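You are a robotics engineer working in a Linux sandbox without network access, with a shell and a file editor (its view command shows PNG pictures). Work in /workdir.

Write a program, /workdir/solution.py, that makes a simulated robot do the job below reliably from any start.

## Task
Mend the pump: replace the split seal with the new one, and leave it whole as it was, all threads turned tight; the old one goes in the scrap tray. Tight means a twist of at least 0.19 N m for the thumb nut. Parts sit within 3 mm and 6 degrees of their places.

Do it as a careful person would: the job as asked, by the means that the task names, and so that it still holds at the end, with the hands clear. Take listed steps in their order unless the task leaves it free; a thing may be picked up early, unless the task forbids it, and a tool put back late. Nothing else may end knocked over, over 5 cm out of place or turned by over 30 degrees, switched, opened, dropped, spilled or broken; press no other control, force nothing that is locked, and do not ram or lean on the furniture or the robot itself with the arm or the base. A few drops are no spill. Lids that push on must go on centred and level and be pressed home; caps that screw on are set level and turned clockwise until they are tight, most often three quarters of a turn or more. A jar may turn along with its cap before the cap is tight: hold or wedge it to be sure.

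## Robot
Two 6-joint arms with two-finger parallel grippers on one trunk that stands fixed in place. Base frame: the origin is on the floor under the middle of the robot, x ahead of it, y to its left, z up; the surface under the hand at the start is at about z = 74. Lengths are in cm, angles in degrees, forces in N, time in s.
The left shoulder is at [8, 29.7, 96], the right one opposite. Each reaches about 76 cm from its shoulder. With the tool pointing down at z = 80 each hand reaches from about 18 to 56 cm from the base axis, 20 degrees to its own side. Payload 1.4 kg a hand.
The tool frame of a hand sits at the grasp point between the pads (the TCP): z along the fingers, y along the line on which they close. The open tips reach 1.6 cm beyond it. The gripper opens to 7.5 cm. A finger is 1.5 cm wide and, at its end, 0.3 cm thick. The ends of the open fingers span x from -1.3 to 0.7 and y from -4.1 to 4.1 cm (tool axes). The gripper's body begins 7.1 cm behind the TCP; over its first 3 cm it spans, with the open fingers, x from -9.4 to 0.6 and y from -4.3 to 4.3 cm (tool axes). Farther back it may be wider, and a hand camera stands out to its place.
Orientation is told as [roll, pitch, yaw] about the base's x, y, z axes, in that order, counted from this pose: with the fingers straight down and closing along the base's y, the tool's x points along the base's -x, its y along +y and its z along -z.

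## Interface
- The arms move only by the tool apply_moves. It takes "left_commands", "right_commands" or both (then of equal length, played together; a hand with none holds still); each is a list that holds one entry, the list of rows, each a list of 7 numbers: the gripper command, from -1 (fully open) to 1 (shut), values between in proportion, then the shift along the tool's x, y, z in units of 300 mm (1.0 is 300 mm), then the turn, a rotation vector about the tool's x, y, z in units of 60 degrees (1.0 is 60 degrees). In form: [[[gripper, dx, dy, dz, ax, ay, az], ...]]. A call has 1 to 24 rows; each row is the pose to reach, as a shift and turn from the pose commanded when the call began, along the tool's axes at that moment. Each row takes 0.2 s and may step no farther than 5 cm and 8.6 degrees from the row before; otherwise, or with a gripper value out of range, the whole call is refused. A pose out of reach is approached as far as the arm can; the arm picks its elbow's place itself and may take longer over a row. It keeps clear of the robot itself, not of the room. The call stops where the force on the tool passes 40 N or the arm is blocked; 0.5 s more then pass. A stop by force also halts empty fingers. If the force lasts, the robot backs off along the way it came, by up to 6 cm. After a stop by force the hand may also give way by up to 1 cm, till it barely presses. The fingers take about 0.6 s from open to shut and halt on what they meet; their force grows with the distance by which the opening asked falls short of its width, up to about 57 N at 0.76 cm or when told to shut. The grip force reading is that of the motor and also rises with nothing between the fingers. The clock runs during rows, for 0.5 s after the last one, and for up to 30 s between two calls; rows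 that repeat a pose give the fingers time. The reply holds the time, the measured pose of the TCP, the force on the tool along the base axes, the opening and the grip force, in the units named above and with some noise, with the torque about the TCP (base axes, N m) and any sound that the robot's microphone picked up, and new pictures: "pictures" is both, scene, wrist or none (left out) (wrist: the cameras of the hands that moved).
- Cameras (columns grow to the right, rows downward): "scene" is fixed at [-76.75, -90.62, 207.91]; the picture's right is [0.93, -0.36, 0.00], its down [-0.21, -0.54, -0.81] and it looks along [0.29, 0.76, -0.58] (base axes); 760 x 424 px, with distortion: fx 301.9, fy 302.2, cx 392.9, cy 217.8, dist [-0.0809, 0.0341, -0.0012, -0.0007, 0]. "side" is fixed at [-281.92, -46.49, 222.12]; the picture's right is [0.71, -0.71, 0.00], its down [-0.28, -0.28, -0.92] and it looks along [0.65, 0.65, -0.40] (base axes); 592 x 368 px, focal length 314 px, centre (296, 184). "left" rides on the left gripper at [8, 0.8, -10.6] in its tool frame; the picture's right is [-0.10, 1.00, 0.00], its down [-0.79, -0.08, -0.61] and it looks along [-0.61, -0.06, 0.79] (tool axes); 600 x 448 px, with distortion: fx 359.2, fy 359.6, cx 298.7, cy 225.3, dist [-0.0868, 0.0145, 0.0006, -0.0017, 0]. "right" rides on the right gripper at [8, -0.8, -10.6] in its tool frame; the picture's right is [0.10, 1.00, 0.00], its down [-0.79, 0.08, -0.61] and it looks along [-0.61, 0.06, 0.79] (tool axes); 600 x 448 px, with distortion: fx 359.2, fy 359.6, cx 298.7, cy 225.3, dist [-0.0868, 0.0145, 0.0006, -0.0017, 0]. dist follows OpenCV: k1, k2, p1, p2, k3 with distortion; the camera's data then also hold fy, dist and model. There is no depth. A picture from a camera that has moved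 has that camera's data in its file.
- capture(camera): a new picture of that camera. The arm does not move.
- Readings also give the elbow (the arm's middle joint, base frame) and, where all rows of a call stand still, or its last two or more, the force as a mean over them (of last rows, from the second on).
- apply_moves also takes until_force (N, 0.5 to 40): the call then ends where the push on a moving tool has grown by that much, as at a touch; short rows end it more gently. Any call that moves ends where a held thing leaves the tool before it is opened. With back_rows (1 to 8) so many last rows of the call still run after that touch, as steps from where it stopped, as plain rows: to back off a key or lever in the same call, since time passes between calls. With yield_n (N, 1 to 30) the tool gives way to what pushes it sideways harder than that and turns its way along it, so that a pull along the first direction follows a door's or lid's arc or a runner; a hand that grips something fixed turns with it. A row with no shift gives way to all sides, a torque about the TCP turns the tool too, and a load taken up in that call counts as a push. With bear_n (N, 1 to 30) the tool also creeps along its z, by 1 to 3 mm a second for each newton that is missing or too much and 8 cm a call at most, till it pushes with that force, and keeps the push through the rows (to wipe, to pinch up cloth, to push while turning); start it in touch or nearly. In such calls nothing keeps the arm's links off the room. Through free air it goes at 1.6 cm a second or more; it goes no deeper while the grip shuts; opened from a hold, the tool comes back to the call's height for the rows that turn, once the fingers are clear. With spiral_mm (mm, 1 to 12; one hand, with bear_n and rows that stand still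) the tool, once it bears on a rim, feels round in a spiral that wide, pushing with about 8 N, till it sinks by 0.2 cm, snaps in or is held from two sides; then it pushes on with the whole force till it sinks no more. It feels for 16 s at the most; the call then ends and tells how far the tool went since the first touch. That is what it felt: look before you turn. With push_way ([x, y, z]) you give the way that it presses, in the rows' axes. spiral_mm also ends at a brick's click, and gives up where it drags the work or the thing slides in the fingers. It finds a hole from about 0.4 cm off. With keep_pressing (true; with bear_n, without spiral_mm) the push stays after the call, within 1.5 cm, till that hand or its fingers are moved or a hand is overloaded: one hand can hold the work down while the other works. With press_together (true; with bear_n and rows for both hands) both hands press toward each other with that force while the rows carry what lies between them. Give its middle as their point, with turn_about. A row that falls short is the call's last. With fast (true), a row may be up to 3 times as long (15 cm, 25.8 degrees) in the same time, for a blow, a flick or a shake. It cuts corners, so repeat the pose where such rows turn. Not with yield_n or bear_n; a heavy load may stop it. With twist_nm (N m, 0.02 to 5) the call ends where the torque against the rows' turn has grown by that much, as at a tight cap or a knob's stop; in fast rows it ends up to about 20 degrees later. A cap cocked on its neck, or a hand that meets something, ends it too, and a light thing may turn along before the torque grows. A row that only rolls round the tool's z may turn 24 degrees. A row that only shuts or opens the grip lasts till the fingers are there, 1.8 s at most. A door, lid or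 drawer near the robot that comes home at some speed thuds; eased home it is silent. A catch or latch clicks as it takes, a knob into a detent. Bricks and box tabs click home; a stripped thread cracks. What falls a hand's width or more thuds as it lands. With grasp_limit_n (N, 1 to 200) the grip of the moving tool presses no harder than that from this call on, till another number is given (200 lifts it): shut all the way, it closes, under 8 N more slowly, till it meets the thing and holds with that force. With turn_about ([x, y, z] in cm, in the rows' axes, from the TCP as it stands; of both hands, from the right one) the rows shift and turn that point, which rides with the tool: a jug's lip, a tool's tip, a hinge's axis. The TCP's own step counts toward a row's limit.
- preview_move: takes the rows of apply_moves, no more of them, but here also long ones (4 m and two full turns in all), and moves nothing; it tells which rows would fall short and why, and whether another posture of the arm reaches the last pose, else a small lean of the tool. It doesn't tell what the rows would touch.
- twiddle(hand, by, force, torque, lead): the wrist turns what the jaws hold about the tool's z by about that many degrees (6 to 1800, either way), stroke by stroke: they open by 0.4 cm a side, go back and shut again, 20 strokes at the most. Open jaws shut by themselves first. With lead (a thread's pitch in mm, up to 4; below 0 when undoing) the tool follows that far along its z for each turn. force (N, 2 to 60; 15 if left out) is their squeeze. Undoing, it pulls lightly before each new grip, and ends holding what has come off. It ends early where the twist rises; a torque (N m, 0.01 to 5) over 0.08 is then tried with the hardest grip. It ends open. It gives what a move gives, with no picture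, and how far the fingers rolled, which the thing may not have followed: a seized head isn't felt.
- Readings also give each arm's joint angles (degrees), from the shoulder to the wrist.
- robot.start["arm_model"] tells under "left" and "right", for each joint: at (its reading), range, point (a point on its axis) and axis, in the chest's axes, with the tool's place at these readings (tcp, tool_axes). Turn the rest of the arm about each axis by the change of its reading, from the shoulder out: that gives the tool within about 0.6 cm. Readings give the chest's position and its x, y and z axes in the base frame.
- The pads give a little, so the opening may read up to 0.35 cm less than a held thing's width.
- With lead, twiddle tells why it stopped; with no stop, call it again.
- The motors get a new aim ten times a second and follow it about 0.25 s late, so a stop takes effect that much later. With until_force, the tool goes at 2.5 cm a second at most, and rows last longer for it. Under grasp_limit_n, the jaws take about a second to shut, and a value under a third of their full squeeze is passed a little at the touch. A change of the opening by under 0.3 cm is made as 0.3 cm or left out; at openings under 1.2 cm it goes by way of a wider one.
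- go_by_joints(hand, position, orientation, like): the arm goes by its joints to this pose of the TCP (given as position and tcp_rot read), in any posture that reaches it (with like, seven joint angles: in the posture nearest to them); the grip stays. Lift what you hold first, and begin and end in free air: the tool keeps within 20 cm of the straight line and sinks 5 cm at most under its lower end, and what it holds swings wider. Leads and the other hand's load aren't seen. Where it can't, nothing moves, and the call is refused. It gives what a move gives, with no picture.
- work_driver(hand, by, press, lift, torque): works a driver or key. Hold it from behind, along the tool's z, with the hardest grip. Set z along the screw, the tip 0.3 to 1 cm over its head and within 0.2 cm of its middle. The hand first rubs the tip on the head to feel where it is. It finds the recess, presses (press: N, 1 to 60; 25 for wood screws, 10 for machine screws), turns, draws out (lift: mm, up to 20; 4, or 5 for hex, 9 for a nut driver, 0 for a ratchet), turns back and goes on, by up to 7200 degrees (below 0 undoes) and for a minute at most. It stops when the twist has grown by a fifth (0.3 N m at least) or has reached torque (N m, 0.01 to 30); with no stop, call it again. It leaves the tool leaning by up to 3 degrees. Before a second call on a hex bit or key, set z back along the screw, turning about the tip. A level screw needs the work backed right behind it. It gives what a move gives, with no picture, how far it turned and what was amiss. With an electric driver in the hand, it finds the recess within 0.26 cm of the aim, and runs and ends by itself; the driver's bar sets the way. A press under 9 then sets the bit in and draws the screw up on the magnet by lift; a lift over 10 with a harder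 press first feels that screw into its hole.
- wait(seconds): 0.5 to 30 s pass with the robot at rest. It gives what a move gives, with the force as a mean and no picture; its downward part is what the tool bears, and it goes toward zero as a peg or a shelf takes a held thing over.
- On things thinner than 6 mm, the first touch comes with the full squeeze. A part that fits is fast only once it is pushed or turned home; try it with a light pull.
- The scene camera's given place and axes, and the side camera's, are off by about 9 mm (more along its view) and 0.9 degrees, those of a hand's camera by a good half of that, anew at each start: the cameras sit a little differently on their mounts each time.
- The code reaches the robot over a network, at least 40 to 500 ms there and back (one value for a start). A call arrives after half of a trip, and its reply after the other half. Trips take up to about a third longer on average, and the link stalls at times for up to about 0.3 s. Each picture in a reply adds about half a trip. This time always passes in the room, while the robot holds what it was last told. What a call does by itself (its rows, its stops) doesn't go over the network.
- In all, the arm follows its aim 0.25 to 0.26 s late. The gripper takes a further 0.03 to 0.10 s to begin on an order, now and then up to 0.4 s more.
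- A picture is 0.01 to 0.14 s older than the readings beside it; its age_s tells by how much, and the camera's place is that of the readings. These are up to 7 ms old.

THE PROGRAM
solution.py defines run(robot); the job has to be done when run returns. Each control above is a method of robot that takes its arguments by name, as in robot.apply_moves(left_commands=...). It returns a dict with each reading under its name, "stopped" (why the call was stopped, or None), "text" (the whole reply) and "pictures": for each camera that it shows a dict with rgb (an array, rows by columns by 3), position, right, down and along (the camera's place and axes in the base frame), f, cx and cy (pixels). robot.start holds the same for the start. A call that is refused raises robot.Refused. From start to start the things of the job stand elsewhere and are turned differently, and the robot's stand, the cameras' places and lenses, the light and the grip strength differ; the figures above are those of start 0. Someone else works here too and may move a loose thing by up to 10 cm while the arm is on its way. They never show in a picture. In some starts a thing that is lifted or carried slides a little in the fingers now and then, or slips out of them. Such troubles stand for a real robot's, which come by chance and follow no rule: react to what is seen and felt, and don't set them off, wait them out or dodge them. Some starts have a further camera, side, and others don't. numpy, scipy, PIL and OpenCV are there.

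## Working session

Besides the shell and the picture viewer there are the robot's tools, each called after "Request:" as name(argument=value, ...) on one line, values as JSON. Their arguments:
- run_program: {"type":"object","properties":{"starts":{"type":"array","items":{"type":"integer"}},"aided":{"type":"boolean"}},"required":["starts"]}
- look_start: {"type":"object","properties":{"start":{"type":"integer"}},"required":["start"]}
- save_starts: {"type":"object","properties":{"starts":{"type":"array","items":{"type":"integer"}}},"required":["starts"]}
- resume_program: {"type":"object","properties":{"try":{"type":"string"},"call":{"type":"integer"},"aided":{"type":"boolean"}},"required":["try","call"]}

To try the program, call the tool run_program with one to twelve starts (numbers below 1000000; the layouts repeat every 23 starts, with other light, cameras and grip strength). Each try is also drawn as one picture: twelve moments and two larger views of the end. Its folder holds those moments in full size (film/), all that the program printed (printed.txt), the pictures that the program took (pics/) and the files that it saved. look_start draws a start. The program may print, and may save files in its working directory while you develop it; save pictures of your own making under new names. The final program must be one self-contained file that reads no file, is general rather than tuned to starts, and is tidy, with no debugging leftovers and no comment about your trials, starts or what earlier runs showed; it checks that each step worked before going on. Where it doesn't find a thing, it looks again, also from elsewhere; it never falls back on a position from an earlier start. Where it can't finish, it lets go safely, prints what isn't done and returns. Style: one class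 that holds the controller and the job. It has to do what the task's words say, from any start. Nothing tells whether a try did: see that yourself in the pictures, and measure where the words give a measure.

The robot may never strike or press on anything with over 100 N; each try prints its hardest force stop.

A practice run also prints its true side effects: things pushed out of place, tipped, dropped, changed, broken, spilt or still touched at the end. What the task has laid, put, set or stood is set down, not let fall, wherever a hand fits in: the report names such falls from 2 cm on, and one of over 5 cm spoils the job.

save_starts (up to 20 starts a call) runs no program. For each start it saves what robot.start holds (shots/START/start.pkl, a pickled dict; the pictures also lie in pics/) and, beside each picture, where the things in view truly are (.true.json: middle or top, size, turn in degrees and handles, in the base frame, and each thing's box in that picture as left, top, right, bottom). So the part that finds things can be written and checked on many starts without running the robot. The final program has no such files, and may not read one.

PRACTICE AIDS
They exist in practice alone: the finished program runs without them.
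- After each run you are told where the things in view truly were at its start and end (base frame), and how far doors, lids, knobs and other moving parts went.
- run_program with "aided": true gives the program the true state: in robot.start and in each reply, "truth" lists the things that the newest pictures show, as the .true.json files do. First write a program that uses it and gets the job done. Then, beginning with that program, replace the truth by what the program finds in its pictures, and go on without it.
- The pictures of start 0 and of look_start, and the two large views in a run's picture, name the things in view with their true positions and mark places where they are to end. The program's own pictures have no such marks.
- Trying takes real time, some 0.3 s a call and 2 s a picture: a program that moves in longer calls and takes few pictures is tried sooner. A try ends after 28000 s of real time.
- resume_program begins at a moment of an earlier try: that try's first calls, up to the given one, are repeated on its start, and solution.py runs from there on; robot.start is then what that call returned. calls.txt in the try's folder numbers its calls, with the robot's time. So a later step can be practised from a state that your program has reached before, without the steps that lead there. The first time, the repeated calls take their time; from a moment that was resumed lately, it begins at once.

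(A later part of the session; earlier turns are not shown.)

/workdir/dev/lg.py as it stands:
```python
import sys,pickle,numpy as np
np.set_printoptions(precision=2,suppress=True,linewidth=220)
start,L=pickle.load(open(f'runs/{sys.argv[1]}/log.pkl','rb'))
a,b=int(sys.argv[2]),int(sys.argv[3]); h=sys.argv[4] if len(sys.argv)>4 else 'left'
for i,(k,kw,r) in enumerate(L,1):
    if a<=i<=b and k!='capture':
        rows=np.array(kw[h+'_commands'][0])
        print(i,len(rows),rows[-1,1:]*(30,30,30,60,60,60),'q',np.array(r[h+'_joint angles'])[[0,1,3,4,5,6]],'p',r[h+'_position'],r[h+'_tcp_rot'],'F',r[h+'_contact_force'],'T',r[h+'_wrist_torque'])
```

View /workdir/pics/s.png

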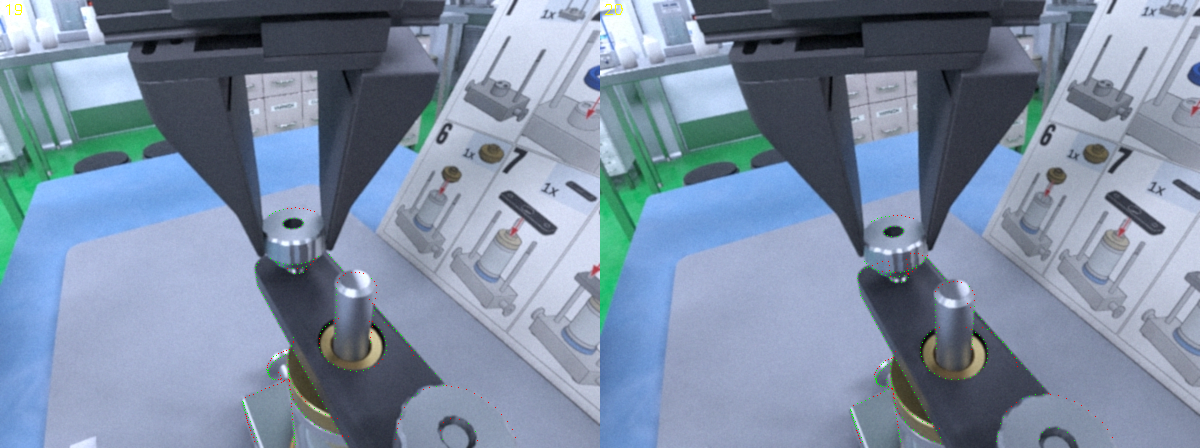

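```bash
cd /workdir; for s in 0 2; do echo == $s; awk '/>> old seal: pump/{f=1} f' runs/034_start$s/log.txt | grep -v '^  File\|^    [a-z~]*[.( ~^]*.*\^\|Traceback' | cut -c1-150 | head -90; done
```

```text
== 0
>> old seal: pump -> board call 128 t 269.4 left
    old seal -0.01 -0.03 3.19 -0.14 0.23 0 0.6 Fz 0.7 w 6.41 v57 r0.52/445
    rock 0.06 -0.54 4.89 Fz -3.4 w 5.1 v58 r0.44/408
    old seal -0.05 -0.05 3.46 1.3 5.07 0 0.47 Fz -3.4 w 5.1 v59 r0.55/303
    rock -0.02 -0.81 5.1 Fz -2.3 w 5.1 v59 r0.55/303
    old seal 0.04 -0.01 3.61 0.44 -6.21 0 0.56 Fz -2.3 w 5.1 v60 r0.43/259
    rock 0.07 -0.65 5.33 Fz -2.8 w 5.1 v60 r0.43/259
    old seal -0.05 -0.03 3.96 1 6.59 0 0.58 Fz -2.8 w 5.1 v61 r0.59/306
    rock -0.09 -0.73 5.62 Fz -4.4 w 5.1 v61 r0.59/306
    old seal 0.05 -0.01 4.2 0.57 -7.09 0 0.58 Fz -4.4 w 5.1 v62 r0.50/278
    old seal -0.02 0.04 4.3 1.28 0.07 0 0.65 Fz -1.5 w 6.19 v63 r0.52/298
    rock -0.01 -0.4 5.07 Fz -3.7 w 5.1 v64 r0.48/293
    old seal -0.01 -0.03 4.43 1.87 7.15 0 0.56 Fz -3.7 w 5.1 v65 r0.58/275
    rock 0.01 -0.45 5.3 Fz -2.1 w 5.1 v65 r0.58/275
    old seal 0.05 -0.02 4.66 1.71 -6.71 0 0.63 Fz -2.1 w 5.1 v66 r0.53/226
   [call 157 stopped: stopped in row 3 (left hand): the held thing left the tool; the commanded pose is now the measured one]
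    rock 0.85 -1.04 6.82 Fz 0.9 w 4.54 v66 r0.53/226
    held 0.11 0.01 15.63 0.37 1.75 -89.93 0.81 Fz -1.1 w 4.54 v67 r0.56/293
     truth new 3.9,-13.2,0.5; cylin -8.5,13,3.2; pisto -8.4,12.9,6.2 t1; yoke 1.1,17.2,0.5 y-90; split 0.1,0,16.1 t1; block 0,0,7 y-90
>> old seal: hand -> board call 159 t 301.7 left
    held -10.25 -7.72 2.4 0.46 0.15 -33.26 0.84 Fz 1.9 w 4.54 v68 r0.56/192
    locate old seal -10.11 -7.79 -0.04 -0.03 0.12 -33.22 0.81 145 Fz -1.8 w 6.72 v69 r0.58/201
     truth new 3.9,-13.2,0.5; cylin -8.5,13,3.2; pisto -8.4,12.9,6.2 t1; yoke 1.1,17.2,0.5 y-90; split -10.2,-7.8,0.5; block 0,0,7 y-90
>> new seal: board -> pump call 166 t 311.5 left
    locate new seal 3.99 -13.29 0.08 0.09 0 0.02 0.85 144 Fz 1.5 w 7.34 v70 X0.38/73
    locate new seal 3.88 -13.48 0.07 0.07 -0.02 0.02 0.85 144 Fz 1.4 w 7.34 v71 X0.35/90
    pick 0.16 -0.2 -1.34 Fz 1.4 w 7.34 v71 X0.35/90
    locate new seal 3.86 -13.51 0.08 0.06 0 0.02 0.84 143 Fz 3.6 w 7.34 v72 X0.30/105
    pick 0.17 0.06 -0.02 Fz 3.6 w 7.34 v72 X0.30/105
    held 3.84 -13.82 2.61 -0.1 -0.3 -31.11 0.88 Fz -1.2 w 4.84 v73 X0.37/66
     truth new 3.9,-13.5,2.8; cylin -8.5,13,3.2; pisto -8.4,12.9,6.2 t1; yoke 1.1,17.2,0.5 y-90; block 0,0,7 y-90
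>> new seal: hand -> pump call 175 t 321.7 left
    sits 19.65 0.14 -0.01 0.97 Fz -1.2 w 4.84 v73 X0.37/66
    held -0.11 -0.18 15.41 -0.33 0.41 -90.07 0.89 Fz 0.8 w 4.84 v74 r0.57/304
    sits 19.65 0.14 -0.01 0.97 Fz 0.8 w 4.84 v74 r0.57/304
    held -0.04 -0.04 8.86 -0.19 0.76 -90.1 0.74 Fz 0.8 w 4.84 v75 r0.60/330
    sits 19.69 0.16 -0.01 0.95 Fz 0.8 w 4.84 v75 r0.60/330
    held -0.04 -0.04 5.89 0.26 0.21 -89.81 0.75 Fz 1.5 w 4.84 v76 r0.51/273
    line 0.34 -0.04 0 0.89 Fz 1.5 w 4.84 v76 r0.51/273
    held 0.25 -0.08 5.94 1 -0.22 -89.84 0.74 Fz 1.3 w 4.84 v77 r0.50/259
    line 0.06 0 0 0.94 Fz 1.3 w 4.84 v77 r0.50/259
    held 0.01 -0.11 5.16 0.32 0.7 -89.86 0.71 Fz 0.9 w 4.84 v78 r0.49/253
    held 0 -0.12 5.02 0.26 0.7 -89.84 0.7 Fz 0.8 w 4.84 v79 r0.52/252
    held -0.06 -0.15 4.8 0.08 0.39 -89.84 0.7 Fz 1.3 w 4.87 v80 r0.51/268
    held -0.08 -0.17 4.79 0.05 0.45 -89.88 0.69 Fz 2.7 w 4.87 v81 r0.46/265
    new seal -0.04 -0.11 4.96 0.56 -0.23 0 0.77 Fz -0.7 w 6.16 v82 r0.48/281
     truth new 0,0,5.3 t1; cylin -8.5,13,3.2; pisto -8.4,12.9,6.2 t1; yoke 1.1,17.2,0.5 y-90; split -10.2,-7.8,0.5; block 0,0,7 y-90
>> new seal: loose -> pump call 193 t 338.3 left
    new seal -0.02 -0.01 4.57 6.14 -0.22 0 0.72 Fz 3.1 w 4.26 v84 r0.53/248
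    new seal -0.07 0.01 4.27 6.29 -0.86 0 0.41 Fz 8.4 w 4.26 v85 r0.45/277
    new seal -0.06 0.02 3.44 3.26 1.35 0 0.3 Fz 14.4 w 4.26 v86 r0.41/290
    on pump new seal -0.07 0.01 3.66 12.13 0.03 0 0.73 88 Fz 14.4 w 4.26 v86 r0.41/290
  v87 reg False q 0.29 n 298 step [ 0.05 -0.1   0.01 -0.02 -0.12 -0.41]
    new seal -0.07 -0.04 3.05 2.64 -0.47 0 0.71 Fz 18.1 w 4.26 v87 r0.40/294
  v88 reg False q 0.24 n 305 step [ 0.2  -0.06  0.   -0.   -0.03 -0.38]
  v88 reg False q 0.25 n 297 step [ 0.24 -0.24  0.07 -0.08 -0.22 -0.02]
Setback: the pump is not where it was.
     truth new 0,0.1,3.7; cylin -8.5,13,3.2; pisto -8.4,12.9,6.2 t1; yoke 1.1,17.2,0.5 y-90; split -10.2,-7.8,0.5; block 0,0,7 y-90
  v89 reg True q 0.62 n 284 step [-0.12  0.52 -0.03 -0.11  0.14  0.16]
     truth new 0,0.1,3.7; cylin -8.5,13,3.2; pisto -8.4,12.9,6.2 t1; yoke 1.1,17.2,0.5 y-90; split -10.2,-7.8,0.5; block 0,0,7 y-90
>> new seal: loose -> pump call 209 t 353.5 left
    new seal -0.05 0.05 3.25 -0.08 -0.48 0 0.63 Fz 4.5 w 4.06 v94 r0.47/306
    new seal -0.07 -0.01 3.14 0.68 -0.3 0 0.68 Fz 7.2 w 4.06 v95 r0.40/302
  v96 reg False q 0.35 n 303 step [ 0.04 -0.08  0.01 -0.04 -0.08 -0.56]
    new seal -0.06 -0.03 3.09 2.18 -0.48 0 0.7 Fz 14.6 w 4.06 v96 r0.44/299
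  v97 reg False q 0.24 n 298 step [ 0.1  -0.08  0.    0.   -0.   -0.9 ]
  v97 reg False q 0.26 n 292 step [ 0.15 -0.2   0.05 -0.01 -0.27 -0.73]
Setback: the pump is not where it was.
     truth new 0,0.1,3.7; cylin -8.5,13,3.2; pisto -8.4,12.9,6.2 t1; yoke 1.1,17.2,0.5 y-90; split -10.2,-7.8,0.5; block 0,0,7 y-90
     truth new 0,0.1,3.7; cylin -8.5,13,3.2; pisto -8.4,12.9,6.2 t1; yoke 1.1,17.2,0.5 y-90; split -10.2,-7.8,0.5; block 0,0,7 y-90
>> new seal: loose -> pump call 227 t 368.9 left
    new seal -0.07 -0.01 3.25 0.68 -0.44 0 0.61 Fz 4.7 w 4.26 v103 r0.45/313
    new seal -0.07 0.03 3.13 0.81 -0.18 0 0.65 Fz 8.9 w 4.26 v104 r0.45/311
    new seal -0.07 0.02 3.04 0.86 -0.08 0 0.68 Fz 15.5 w 4.26 v105 r0.38/303
  v106 reg False q 0.24 n 307 step [ 0.1  -0.09 -0.   -0.02 -0.07 -0.31]
  v106 reg False q 0.33 n 300 step [ 0.17 -0.14  0.07 -0.09 -0.25  0.38]
Setback: the pump is not where it was.
    d.mend()
    self.attempt(*steps[0][1:])
    r = super().attempt(*a); self.done += 1
    self.back_off()
    if self.fails > 2 or self.total > 7: raise RuntimeError('dev limit')
RuntimeError: dev limit

     truth new 0,0.1,3.7; cylin -8.5,13,3.2; pisto -8.4,12.9,6.2 t1; yoke 1.1,17.2,0.5 y-90; split -10.2,-7.8,0.5; block 0,0,7 y-90
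== 2
>> old seal: pump -> board call 137 t 281.9 left
    old seal -0.01 -0.02 3.2 0.28 -0.07 0 0.59 Fz 0.5 w 6.4 v61 r0.50/476
    rock 0.29 -0.41 4.85 Fz -4.5 w 5.12 v62 r0.51/432
    old seal -0.01 -0.02 3.38 0.72 5.47 0 0.53 Fz -4.5 w 5.12 v63 r0.41/322
    rock 0.01 -0.64 4.94 Fz -3.5 w 5.12 v63 r0.41/322
    old seal 0 -0.03 3.54 0.65 -5.54 0 0.52 Fz -3.5 w 5.12 v64 r0.47/276
    rock 0.06 -0.43 4.98 Fz -3.1 w 5.12 v64 r0.47/276
    old seal -0.07 -0.02 3.69 1.12 6.7 0 0.54 Fz -3.1 w 5.12 v65 r0.58/316
    rock -0.04 -0.65 5.11 Fz -4.2 w 5.12 v65 r0.58/316
    old seal 0.02 -0.01 3.8 1.39 -6.47 0 0.58 Fz -4.2 w 5.12 v66 r0.45/299
    rock 0.07 -0.49 5.4 Fz -3.7 w 5.12 v66 r0.45/299
    old seal -0.05 -0.05 4.04 0.6 7.07 0 0.56 Fz -3.7 w 5.12 v67 r0.53/319
    rock -0.04 -0.6 5.44 Fz -5.6 w 5.12 v67 r0.53/319
    old seal 0.03 -0.02 4.14 1.55 -6.14 0 0.54 Fz -5.6 w 5.12 v68 r0.47/300
    old seal 0 -0.06 4.12 0.87 -0.23 0 0.62 Fz -0.5 w 6.2 v69 r0.51/326
    rock 0.01 -0.59 4.7 Fz -2.7 w 5.12 v70 r0.47/309
    old seal -0.03 -0.04 4.18 1.53 7.54 0 0.53 Fz -2.7 w 5.12 v71 r0.60/283
    rock 0.04 -0.69 4.75 Fz -3.6 w 5.12 v71 r0.60/283
    old seal 0.03 -0.03 4.23 1.27 -5.98 0 0.6 Fz -3.6 w 5.12 v72 r0.49/253
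    rock 0.03 -0.63 4.95 Fz -3.9 w 5.12 v72 r0.49/253
    old seal -0.03 -0.05 4.42 1.84 7.04 0 0.53 Fz -3.9 w 5.12 v73 r0.58/282
    rock 0 -0.72 5.04 Fz -4.6 w 5.12 v73 r0.58/282
    old seal 0.02 -0.04 4.5 1.5 -5.91 0 0.6 Fz -4.6 w 5.12 v74 r0.49/244
   [call 174 stopped: stopped in row 3 (left hand): the held thing left the tool; the commanded pose is now the measured one]
    rock 0.7 -1.04 6.8 Fz -0.1 w 4.52 v74 r0.49/244
    held -0.06 0.24 15.08 3.57 -0.78 -88.95 0.79 Fz -1.0 w 4.52 v75 r0.56/312
     truth new 5.8,-13,0.5; cylin -8.6,13.1,3.2; pisto -8.6,13.1,6 t1; yoke 1,17.3,0.5 y-90; nut -9.4,27,0.8; nut -9,21.1,0.8; split -0.1,0.2,15.6 t3;
>> old seal: hand -> board call 176 t 322.8 left
    held -10 -8.11 2.79 -0.4 0.42 -54.95 0.84 Fz 1.8 w 4.52 v76 r0.68/250
    locate old seal -9.97 -7.96 -0.09 0.14 0.11 -54.73 0.82 145 Fz -1.7 w 6.73 v77 r0.69/270
     truth new 5.8,-13,0.5; cylin -8.6,13.1,3.2; pisto -8.6,13.1,6 t1; yoke 1,17.3,0.5 y-90; nut -9.4,27,0.8; nut -9,21.1,0.8; split -10.1,-7.9,0.5; b
>> new seal: board -> pump call 183 t 332.0 left
    locate new seal 5.89 -13.28 0.12 0.06 -0.16 0 0.88 141 Fz 1.0 w 7.33 v78 X0.49/96
    locate new seal 5.8 -13.42 0.12 -0.04 -0.12 0 0.88 140 Fz 0.3 w 7.33 v79 X0.38/96
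    pick -0.26 0.08 -1.53 Fz 0.3 w 7.33 v79 X0.38/96
    locate new seal 5.79 -13.39 0.12 -0.02 -0.05 0 0.86 139 Fz 1.7 w 7.33 v80 X0.35/105
    pick -0.21 0.07 -0.31 Fz 1.7 w 7.33 v80 X0.35/105
    locate new seal 5.8 -13.37 0.13 0.09 -0.12 0 0.87 138 Fz 1.6 w 7.33 v81 X0.40/116
    pick -0.05 0.02 -0.1 Fz 1.6 w 7.33 v81 X0.40/116
    held 6.08 -13.4 3.29 -0.25 -0.46 -18.55 0.89 Fz -1.3 w 4.82 v82 X0.39/49
     truth new 6,-13.3,3.6; cylin -8.6,13.1,3.2; pisto -8.6,13.1,6 t1; yoke 1,17.3,0.5 y-90; nut -9.4,27,0.8; nut -9,21.1,0.8; split -10.1,-7.9,0.5; b
>> new seal: hand -> pump call 194 t 344.4 left
    sits 30 0.51 0.03 1.17 Fz -1.3 w 4.82 v82 X0.39/49
    held -1.77 -13.9 2.58 0.1 0.21 -9.89 0.88 Fz -2.0 w 4.82 v83 r0.41/241
    locate new seal -1.59 -13.92 -0.07 -0.01 0.22 -9.31 0.88 142 Fz -1.9 w 6.73 v84 r0.43/265
     truth new -1.8,-14,0.5; cylin -8.6,13.1,3.2; pisto -8.6,13.1,6 t1; yoke 1,17.3,0.5 y-90; nut -9.4,27,0.8; nut -9,21.1,0.8; split -10.1,-7.9,0.5; 
>> new seal: board -> pump call 202 t 353.4 left
    locate new seal -1.73 -14.01 -0.06 0.21 0.07 -9.3 0.87 145 Fz 1.2 w 7.33 v85 X0.55/141
    locate new seal -1.94 -14.24 -0.03 0.2 0.04 -9.3 0.87 144 Fz 1.2 w 7.33 v86 X0.55/127
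    pick -0.14 -0.23 -1.23 Fz 1.2 w 7.33 v86 X0.55/127
    locate new seal -1.93 -14.22 -0.03 0.29 0.04 -9.3 0.87 142 Fz 1.0 w 7.33 v87 X0.57/120
    pick -0.08 -0.02 -0.08 Fz 1.0 w 7.33 v87 X0.57/120
    held -1.75 -14.15 2.6 0.31 0 -54.17 0.88 Fz -0.9 w 4.85 v88 X0.53/132
     truth new -1.7,-14,3; cylin -8.6,13.1,3.2; pisto -8.6,13.1,6 t1; yoke 1,17.3,0.5 y-90; nut -9.4,27,0.8; nut -9,21.1,0.8; split -10.1,-7.9,0.5; bl
>> new seal: hand -> pump call 211 t 363.4 left
    sits 20.06 0.39 0.03 0.97 Fz -0.9 w 4.85 v88 X0.53/132
    held -0.02 0.17 15.69 -0.56 0.08 -89.81 0.87 Fz 0.4 w 4.85 v89 r0.56/318
    sits 20.13 0.42 0.03 0.95 Fz 0.4 w 4.85 v89 r0.56/318
    held 0.09 -0.08 9.03 0.26 0.21 -89.63 0.78 Fz 1.2 w 4.85 v90 r0.53/336
    sits 20.4 0.43 0.02 0.95 Fz 1.2 w 4.85 v90 r0.53/336
    held -0.08 0.04 5.85 -0.25 0.31 -89.75 0.72 Fz 1.9 w 4.85 v91 r0.47/275
    line 0.35 -0.17 0 0.85 Fz 1.9 w 4.85 v91 r0.47/275
    held 0.17 -0.14 5.91 0.15 -0.18 -89.75 0.72 Fz -0.5 w 4.85 v92 r0.49/279
    line 0.11 0.01 0 0.91 Fz -0.5 w 4.85 v92 r0.49/279
    held 0.31 -0.15 5.91 0.58 -0.09 -89.75 0.71 Fz -0.4 w 4.85 v93 r0.52/275
    line -0.02 0.03 0 0.91 Fz -0.4 w 4.85 v93 r0.52/275
    held 0.11 -0.05 5.1 -0.04 0.85 -89.58 0.7 Fz 0.9 w 4.85 v94 r0.52/278
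    held 0.07 -0.05 4.96 0.19 0.81 -89.47 0.68 Fz 1.7 w 4.85 v95 r0.53/281
    held 0.06 0.04 4.87 -0.21 0.78 -89.45 0.69 Fz 2.1 w 4.88 v96 r0.51/285
    held 0.07 0.07 4.86 -0.13 0.72 -89.46 0.69 Fz 3.0 w 4.88 v97 r0.49/285
    new seal 0.08 -0.03 4.82 -0.03 0.51 0 0.77 Fz -1.0 w 6.2 v98 r0.48/310
     truth new 0.1,0,5.3 t1; cylin -8.6,13.1,3.2; pisto -8.5,13.1,6 t1; yoke 1,17.3,0.5 y-90; nut -9.4,27,0.8; nut -9,21.1,0.8; split -10.1,-7.9,0.5; 
>> new seal: loose -> pump call 231 t 381.5 left
    new seal 0.04 -0.04 4.6 3.11 0.48 0 0.72 Fz 5.3 w 4.22 v100 r0.50/282
    new seal 0.05 -0.01 4.39 6.66 0.47 0 0.42 Fz 9.5 w 4.22 v101 r0.46/293
    new seal 0.06 0 4.26 6.83 0.15 0 0.38 Fz 16.4 w 4.22 v102 r0.39/310
  v103 reg False q 0.36 n 311 step [ 0.02 -0.11  0.02  0.   -0.1  -0.09]
    new seal -0.01 0 3.91 5.79 -0.12 0 0.33 Fz 20.6 w 4.22 v103 r0.49/304
    on pump new seal 0.01 -0.22 4 13.29 0.29 -0.05 0.78 88 Fz 20.6 w 4.22 v103 r0.49/304
  v104 reg False q 0.25 n 301 step [ 0.1  -0.16 -0.01  0.   -0.02 -0.8 ]
  v104 reg False q 0.26 n 271 step [ 0.38 -0.36  0.06  0.09 -0.12  1.54]
Setback: the pump is not where it was.
     truth new 0,-0.1,4.6 t13; cylin -8.6,13.1,3.2; pisto -8.5,13.1,6 t1; yoke 1,17.3,0.5 y-90; nut -9.4,27,0.8; nut -9,21.1,0.8; split -10.1,-7.9,0.5
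     truth new 0,-0.1,4.6 t12; cylin -8.6,13.1,3.2; pisto -8.5,13.1,6 t1; yoke 1,17.3,0.5 y-90; nut -9.4,27,0.8; nut -9,21.1,0.8; split -10.1,-7.9,0.5
>> new seal: loose -> pump call 247 t 398.2 left
    new seal 0 0.02 3.87 4.32 1.35 0 0.32 Fz 8.5 w 4.12 v110 r0.47/316
    on pump new seal 0.01 -0.08 4.04 12.51 0.34 -0.06 0.78 84 Fz 8.5 w 4.12 v110 r0.47/316
    new seal 0.01 0.01 3.81 4.62 1.58 0 0.33 Fz 12.0 w 4.12 v111 r0.45/318
    on pump new seal 0.02 -0.07 3.99 12.69 0.37 -0.07 0.76 84 Fz 12.0 w 4.12 v111 r0.45/318
    new seal 0.01 0.02 3.69 4.01 1.61 0 0.32 Fz 17.2 w 4.12 v112 r0.40/315
```

```bash
cd /workdir; for s in 4; do echo == $s; awk '/>> old seal: pump/{f=1} f' runs/034_start$s/log.txt | grep -v '^  File\|^    [a-z~]*[.( ~^]*.*\^\|Traceback' | sed 's/truth.*split/split/' | cut -c1-150 | head -70; done;  python3 dev/lg.py 034_start4 140 198 | cut -d' ' -f1,2,9- | sed 's/.*q \[/[/' | cut -c1-200 | tail -32
```

```text
== 4
>> old seal: pump -> board call 133 t 295.2 left
    old seal 0 -0.02 3.2 -0.25 -0.04 0 0.55 Fz 2.0 w 6.4 v59 r0.49/403
    rock 0.28 -0.56 5.01 Fz -4.7 w 5.08 v60 r0.41/381
  v61 reg False q 0.33 n 316 step [-0.14 -0.06 -0.1  -0.1  -0.26 -0.86]
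  v61 reg False q 0.37 n 316 step [-0.17 -0.11 -0.13 -0.06 -0.59 -0.95]
Setback: the pump is not where it was.
     split -0.1,0,4 t6; block 0,0,7.1 y-90 t2
     split 0,0,3.9 t4; block 0,0,7 y-90
>> old seal: loose -> board call 148 t 314.7 left
    old seal -0.02 -0.01 3.42 0.59 4.66 0 0.59 Fz 1.6 w 6.26 v66 r0.52/292
Setback: the old seal was not gripped.
     split 0,0,3.9 t4; block 0,0,7 y-90
     split 0,0,3.9 t4; block 0,0,7 y-90
>> old seal: loose -> board call 162 t 330.1 left
    old seal -0.01 0.04 3.41 0.13 4.28 0 0.53 Fz 1.0 w 6.33 v72 r0.46/293
    rock 0.02 -0.55 4.87 Fz -2.6 w 5.11 v73 r0.46/287
    old seal -0.04 0.01 3.54 0.46 5.4 0 0.42 Fz -2.6 w 5.11 v74 r0.47/314
    rock -0.02 -0.67 4.83 Fz -5.0 w 5.11 v74 r0.47/314
    old seal 0.03 0.01 3.57 0.86 -5.83 0 0.47 Fz -5.0 w 5.11 v75 r0.48/322
    rock 0.06 -0.54 5.04 Fz -3.9 w 5.11 v75 r0.48/322
    old seal -0.06 -0.02 3.73 1.27 6.55 0 0.52 Fz -3.9 w 5.11 v76 r0.52/314
    rock -0.08 -0.68 5.08 Fz -8.6 w 5.11 v76 r0.52/314
    old seal 0.04 0.01 3.8 1.4 -6.78 0 0.54 Fz -8.6 w 5.11 v77 r0.48/323
    rock 0.06 -0.61 5.31 Fz -4.6 w 5.11 v77 r0.48/323
    old seal -0.06 -0.03 3.99 1.45 6.19 0 0.58 Fz -4.6 w 5.11 v78 r0.53/317
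    rock -0.03 -0.69 5.33 Fz -5.6 w 5.11 v78 r0.53/317
    old seal 0.03 0 4.08 1.54 -6.87 0 0.54 Fz -5.6 w 5.11 v79 r0.48/324
    rock 0.09 -0.63 5.64 Fz -4.3 w 5.11 v79 r0.48/324
    old seal -0.06 -0.03 4.32 1.46 6.7 0 0.55 Fz -4.3 w 5.11 v80 r0.52/314
    old seal -0.04 0 4.31 1.29 0.13 0 0.69 Fz -1.1 w 6.19 v81 r0.50/241
    rock -0.06 -0.54 4.82 Fz -3.1 w 5.11 v82 r0.39/240
    old seal -0.06 0 4.35 1.4 7.03 0 0.57 Fz -3.1 w 5.11 v83 r0.50/271
    rock 0 -0.62 4.84 Fz -3.7 w 5.11 v83 r0.50/271
    old seal 0.02 -0.01 4.37 1.1 -6.77 0 0.63 Fz -3.7 w 5.11 v84 r0.51/285
    rock 0.19 -0.54 5.26 Fz -4.2 w 4.9 v84 r0.51/285
  v85 reg False q 0.29 n 279 step [-0.1   0.01 -0.09 -0.02 -0.05 -0.42]
  v85 reg False q 0.32 n 275 step [-0.11 -0.02 -0.14  0.1  -0.19 -0.3 ]
Setback: the pump is not where it was.
    d.mend()
    self.attempt(*steps[0][1:])
    r = super().attempt(*a); self.done += 1
    self.back_off()
    if self.fails > 2 or self.total > 7: raise RuntimeError('dev limit')
RuntimeError: dev limit

     split -0.1,0,5.3 t5; block 0,0,7.1 y-90 t2
[ 17.9  37.1  96.8  40.7  69.4 -75.6] p [44.4, 15.6, 79.94] [0.3, -21.3, -94.6] F [0.4, 0.8, 3.4] T [-0.32, -0.11, -0.03]
[ 17.9  37.1  96.8  40.7  69.2 -75.7] p [44.4, 15.59, 79.96] [0.3, -21.5, -94.7] F [-1.7, 0.4, 0.3] T [-0.02, -0.04, 0.01]
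[ 17.1  43.   85.6  52.9  67.8 -76.9] p [44.71, 15.67, 80.33] [-6.9, -21.2, -92.4] F [-6.3, 0.0, -4.7] T [0.07, -0.44, 0.03]
[ 17.2  43.1  85.9  52.2  67.8 -77.2] p [44.83, 15.58, 80.16] [-6.5, -21.3, -92.9] F [0.2, -0.8, 1.7] T [-0.03, 0.0, 0.03]
[ 17.2  35.9  67.1  78.4  67.8 -77.2] p [44.6, 15.62, 93.33] [-6.6, -21.3, -92.9] F [-2.3, -0.2, -2.6] T [-0.05, -0.08, -0.03]
[ 18.   28.5  81.8  64.   69.9 -75.7] p [44.47, 15.73, 91.79] [0.7, -20.9, -94.8] F [5.0, -0.8, 0.7] T [-0.07, 0.01, -0.06]
[ 18.   32.1  93.5  49.3  69.8 -75.1] p [44.0, 15.8, 84.48] [-0.1, -20.8, -94.0] F [0.1, 0.6, 1.1] T [0.03, 0.03, -0.04]
[ 18.   35.   96.1  43.6  69.6 -75.4] p [44.11, 15.7, 81.57] [0.0, -21.0, -94.4] F [0.4, 0.4, 1.6] T [0.04, 0.04, 0.02]
[ 17.4  39.5  90.7  49.2  68.2 -75.9] p [44.02, 15.79, 80.72] [-5.0, -21.3, -92.4] F [-5.4, 1.2, 5.2] T [0.06, -0.21, 0.02]
[ 17.5  39.7  90.3  49.   68.3 -75.9] p [44.32, 15.61, 80.75] [-4.4, -21.3, -92.8] F [3.7, -1.2, 1.8] T [0.02, 0.12, 0.0]
[ 17.6  39.7  90.2  49.   68.3 -75.9] p [44.31, 15.56, 80.74] [-4.4, -21.3, -92.9] F [0.1, 0.7, 0.5] T [0.03, 0.0, -0.02]
[ 17.6  39.7  90.2  49.1  68.3 -75.9] p [44.33, 15.55, 80.76] [-4.5, -21.3, -92.9] F [-2.0, 0.7, 0.7] T [-0.04, -0.02, -0.03]
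[ 17.8  32.5  72.2  74.   68.9 -75.5] p [44.24, 15.63, 93.4] [-4.3, -20.7, -92.7] F [2.7, -1.4, -0.7] T [-0.01, 0.0, 0.02]
[ 17.9  29.2  81.7  63.9  69.9 -75.4] p [44.49, 15.8, 91.46] [0.1, -20.7, -94.2] F [5.5, -0.7, 0.2] T [0.0, 0.08, -0.05]
[ 17.9  32.7  92.4  49.5  69.7 -75.5] p [44.42, 15.67, 84.57] [0.3, -21.0, -94.5] F [1.1, -0.4, 2.7] T [0.05, 0.07, 0.05]
[ 17.7  35.   96.3  43.4  69.2 -75.5] p [44.17, 15.81, 81.49] [0.0, -21.4, -94.1] F [0.1, -1.1, 1.0] T [0.03, 0.06, -0.01]
[ 17.3  40.4  90.9  47.7  68.1 -76.1] p [44.29, 15.74, 79.95] [-4.6, -21.4, -92.8] F [-4.5, 1.3, 1.5] T [-0.03, -0.06, -0.01]
[ 17.4  40.4  91.   47.2  68.3 -76.1] p [44.5, 15.65, 79.98] [-4.0, -21.4, -93.1] F [1.8, 0.2, 0.6] T [0.03, 0.09, 0.01]
[ 17.1  42.7  86.6  52.1  67.9 -76.6] p [44.51, 15.71, 80.11] [-6.9, -21.1, -92.1] F [-5.1, 0.1, -2.6] T [0.04, -0.3, 0.02]
[ 18.7  31.6 106.5  29.2  71.  -74.5] p [44.26, 15.56, 80.04] [7.8, -21.4, -96.8] F [5.4, -1.4, -5.0] T [0.09, 0.47, -0.07]
[ 17.   42.5  86.6  52.2  67.6 -75.8] p [44.54, 15.74, 80.31] [-7.0, -21.4, -91.3] F [-5.0, 1.3, -3.9] T [0.01, -0.17, -0.01]
[ 18.7  31.1 106.8  29.1  71.1 -74.5] p [44.24, 15.56, 80.31] [8.1, -21.4, -96.9] F [5.0, -0.9, -8.6] T [0.01, 0.31, -0.1]
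[ 16.9  42.2  86.4  52.7  67.4 -75.9] p [44.54, 15.73, 80.6] [-7.1, -21.5, -91.2] F [-5.4, 0.2, -4.6] T [0.06, -0.14, 0.03]
[ 18.8  30.8 106.5  29.7  71.2 -74.4] p [44.28, 15.55, 80.57] [8.1, -21.3, -96.9] F [4.1, -0.3, -5.6] T [-0.05, 0.12, -0.03]
[ 16.9  42.1  85.6  53.7  67.4 -76. ] p [44.59, 15.72, 80.95] [-7.3, -21.5, -91.2] F [-1.4, -0.2, -4.3] T [0.01, 0.0, -0.02]
[ 17.8  36.1  96.1  42.3  69.  -75.1] p [44.37, 15.62, 80.88] [0.0, -21.7, -93.9] F [4.8, -0.4, 0.2] T [-0.05, 0.12, -0.01]
[ 17.8  36.   96.3  42.2  69.  -75.1] p [44.29, 15.66, 80.85] [-0.1, -21.7, -93.9] F [-0.7, 0.2, -1.1] T [0.01, 0.01, -0.01]
[ 17.6  36.9  96.9  40.7  69.1 -75.5] p [44.41, 15.79, 80.01] [0.2, -21.6, -94.1] F [-0.4, 0.0, 1.4] T [0.02, 0.11, 0.06]
[ 17.6  36.9  96.9  40.7  69.1 -75.4] p [44.4, 15.76, 80.02] [0.2, -21.6, -94.1] F [0.5, 0.3, 0.2] T [-0.02, 0.04, 0.02]
[ 16.8  42.6  86.8  52.1  67.4 -76.1] p [44.44, 15.81, 80.14] [-7.3, -21.5, -91.3] F [-3.6, -0.1, -3.1] T [0.03, -0.03, 0.0]
[ 18.5  31.4 107.1  28.4  70.8 -74.6] p [44.34, 15.64, 80.07] [8.3, -21.7, -96.9] F [4.4, -1.0, -3.7] T [-0.03, 0.11, -0.02]
[ 16.9  41.9  86.8  52.   67.8 -75.8] p [44.67, 15.8, 80.59] [-6.4, -21.3, -91.4] F [-5.6, 0.7, -4.2] T [0.05, -0.44, 0.27]
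```

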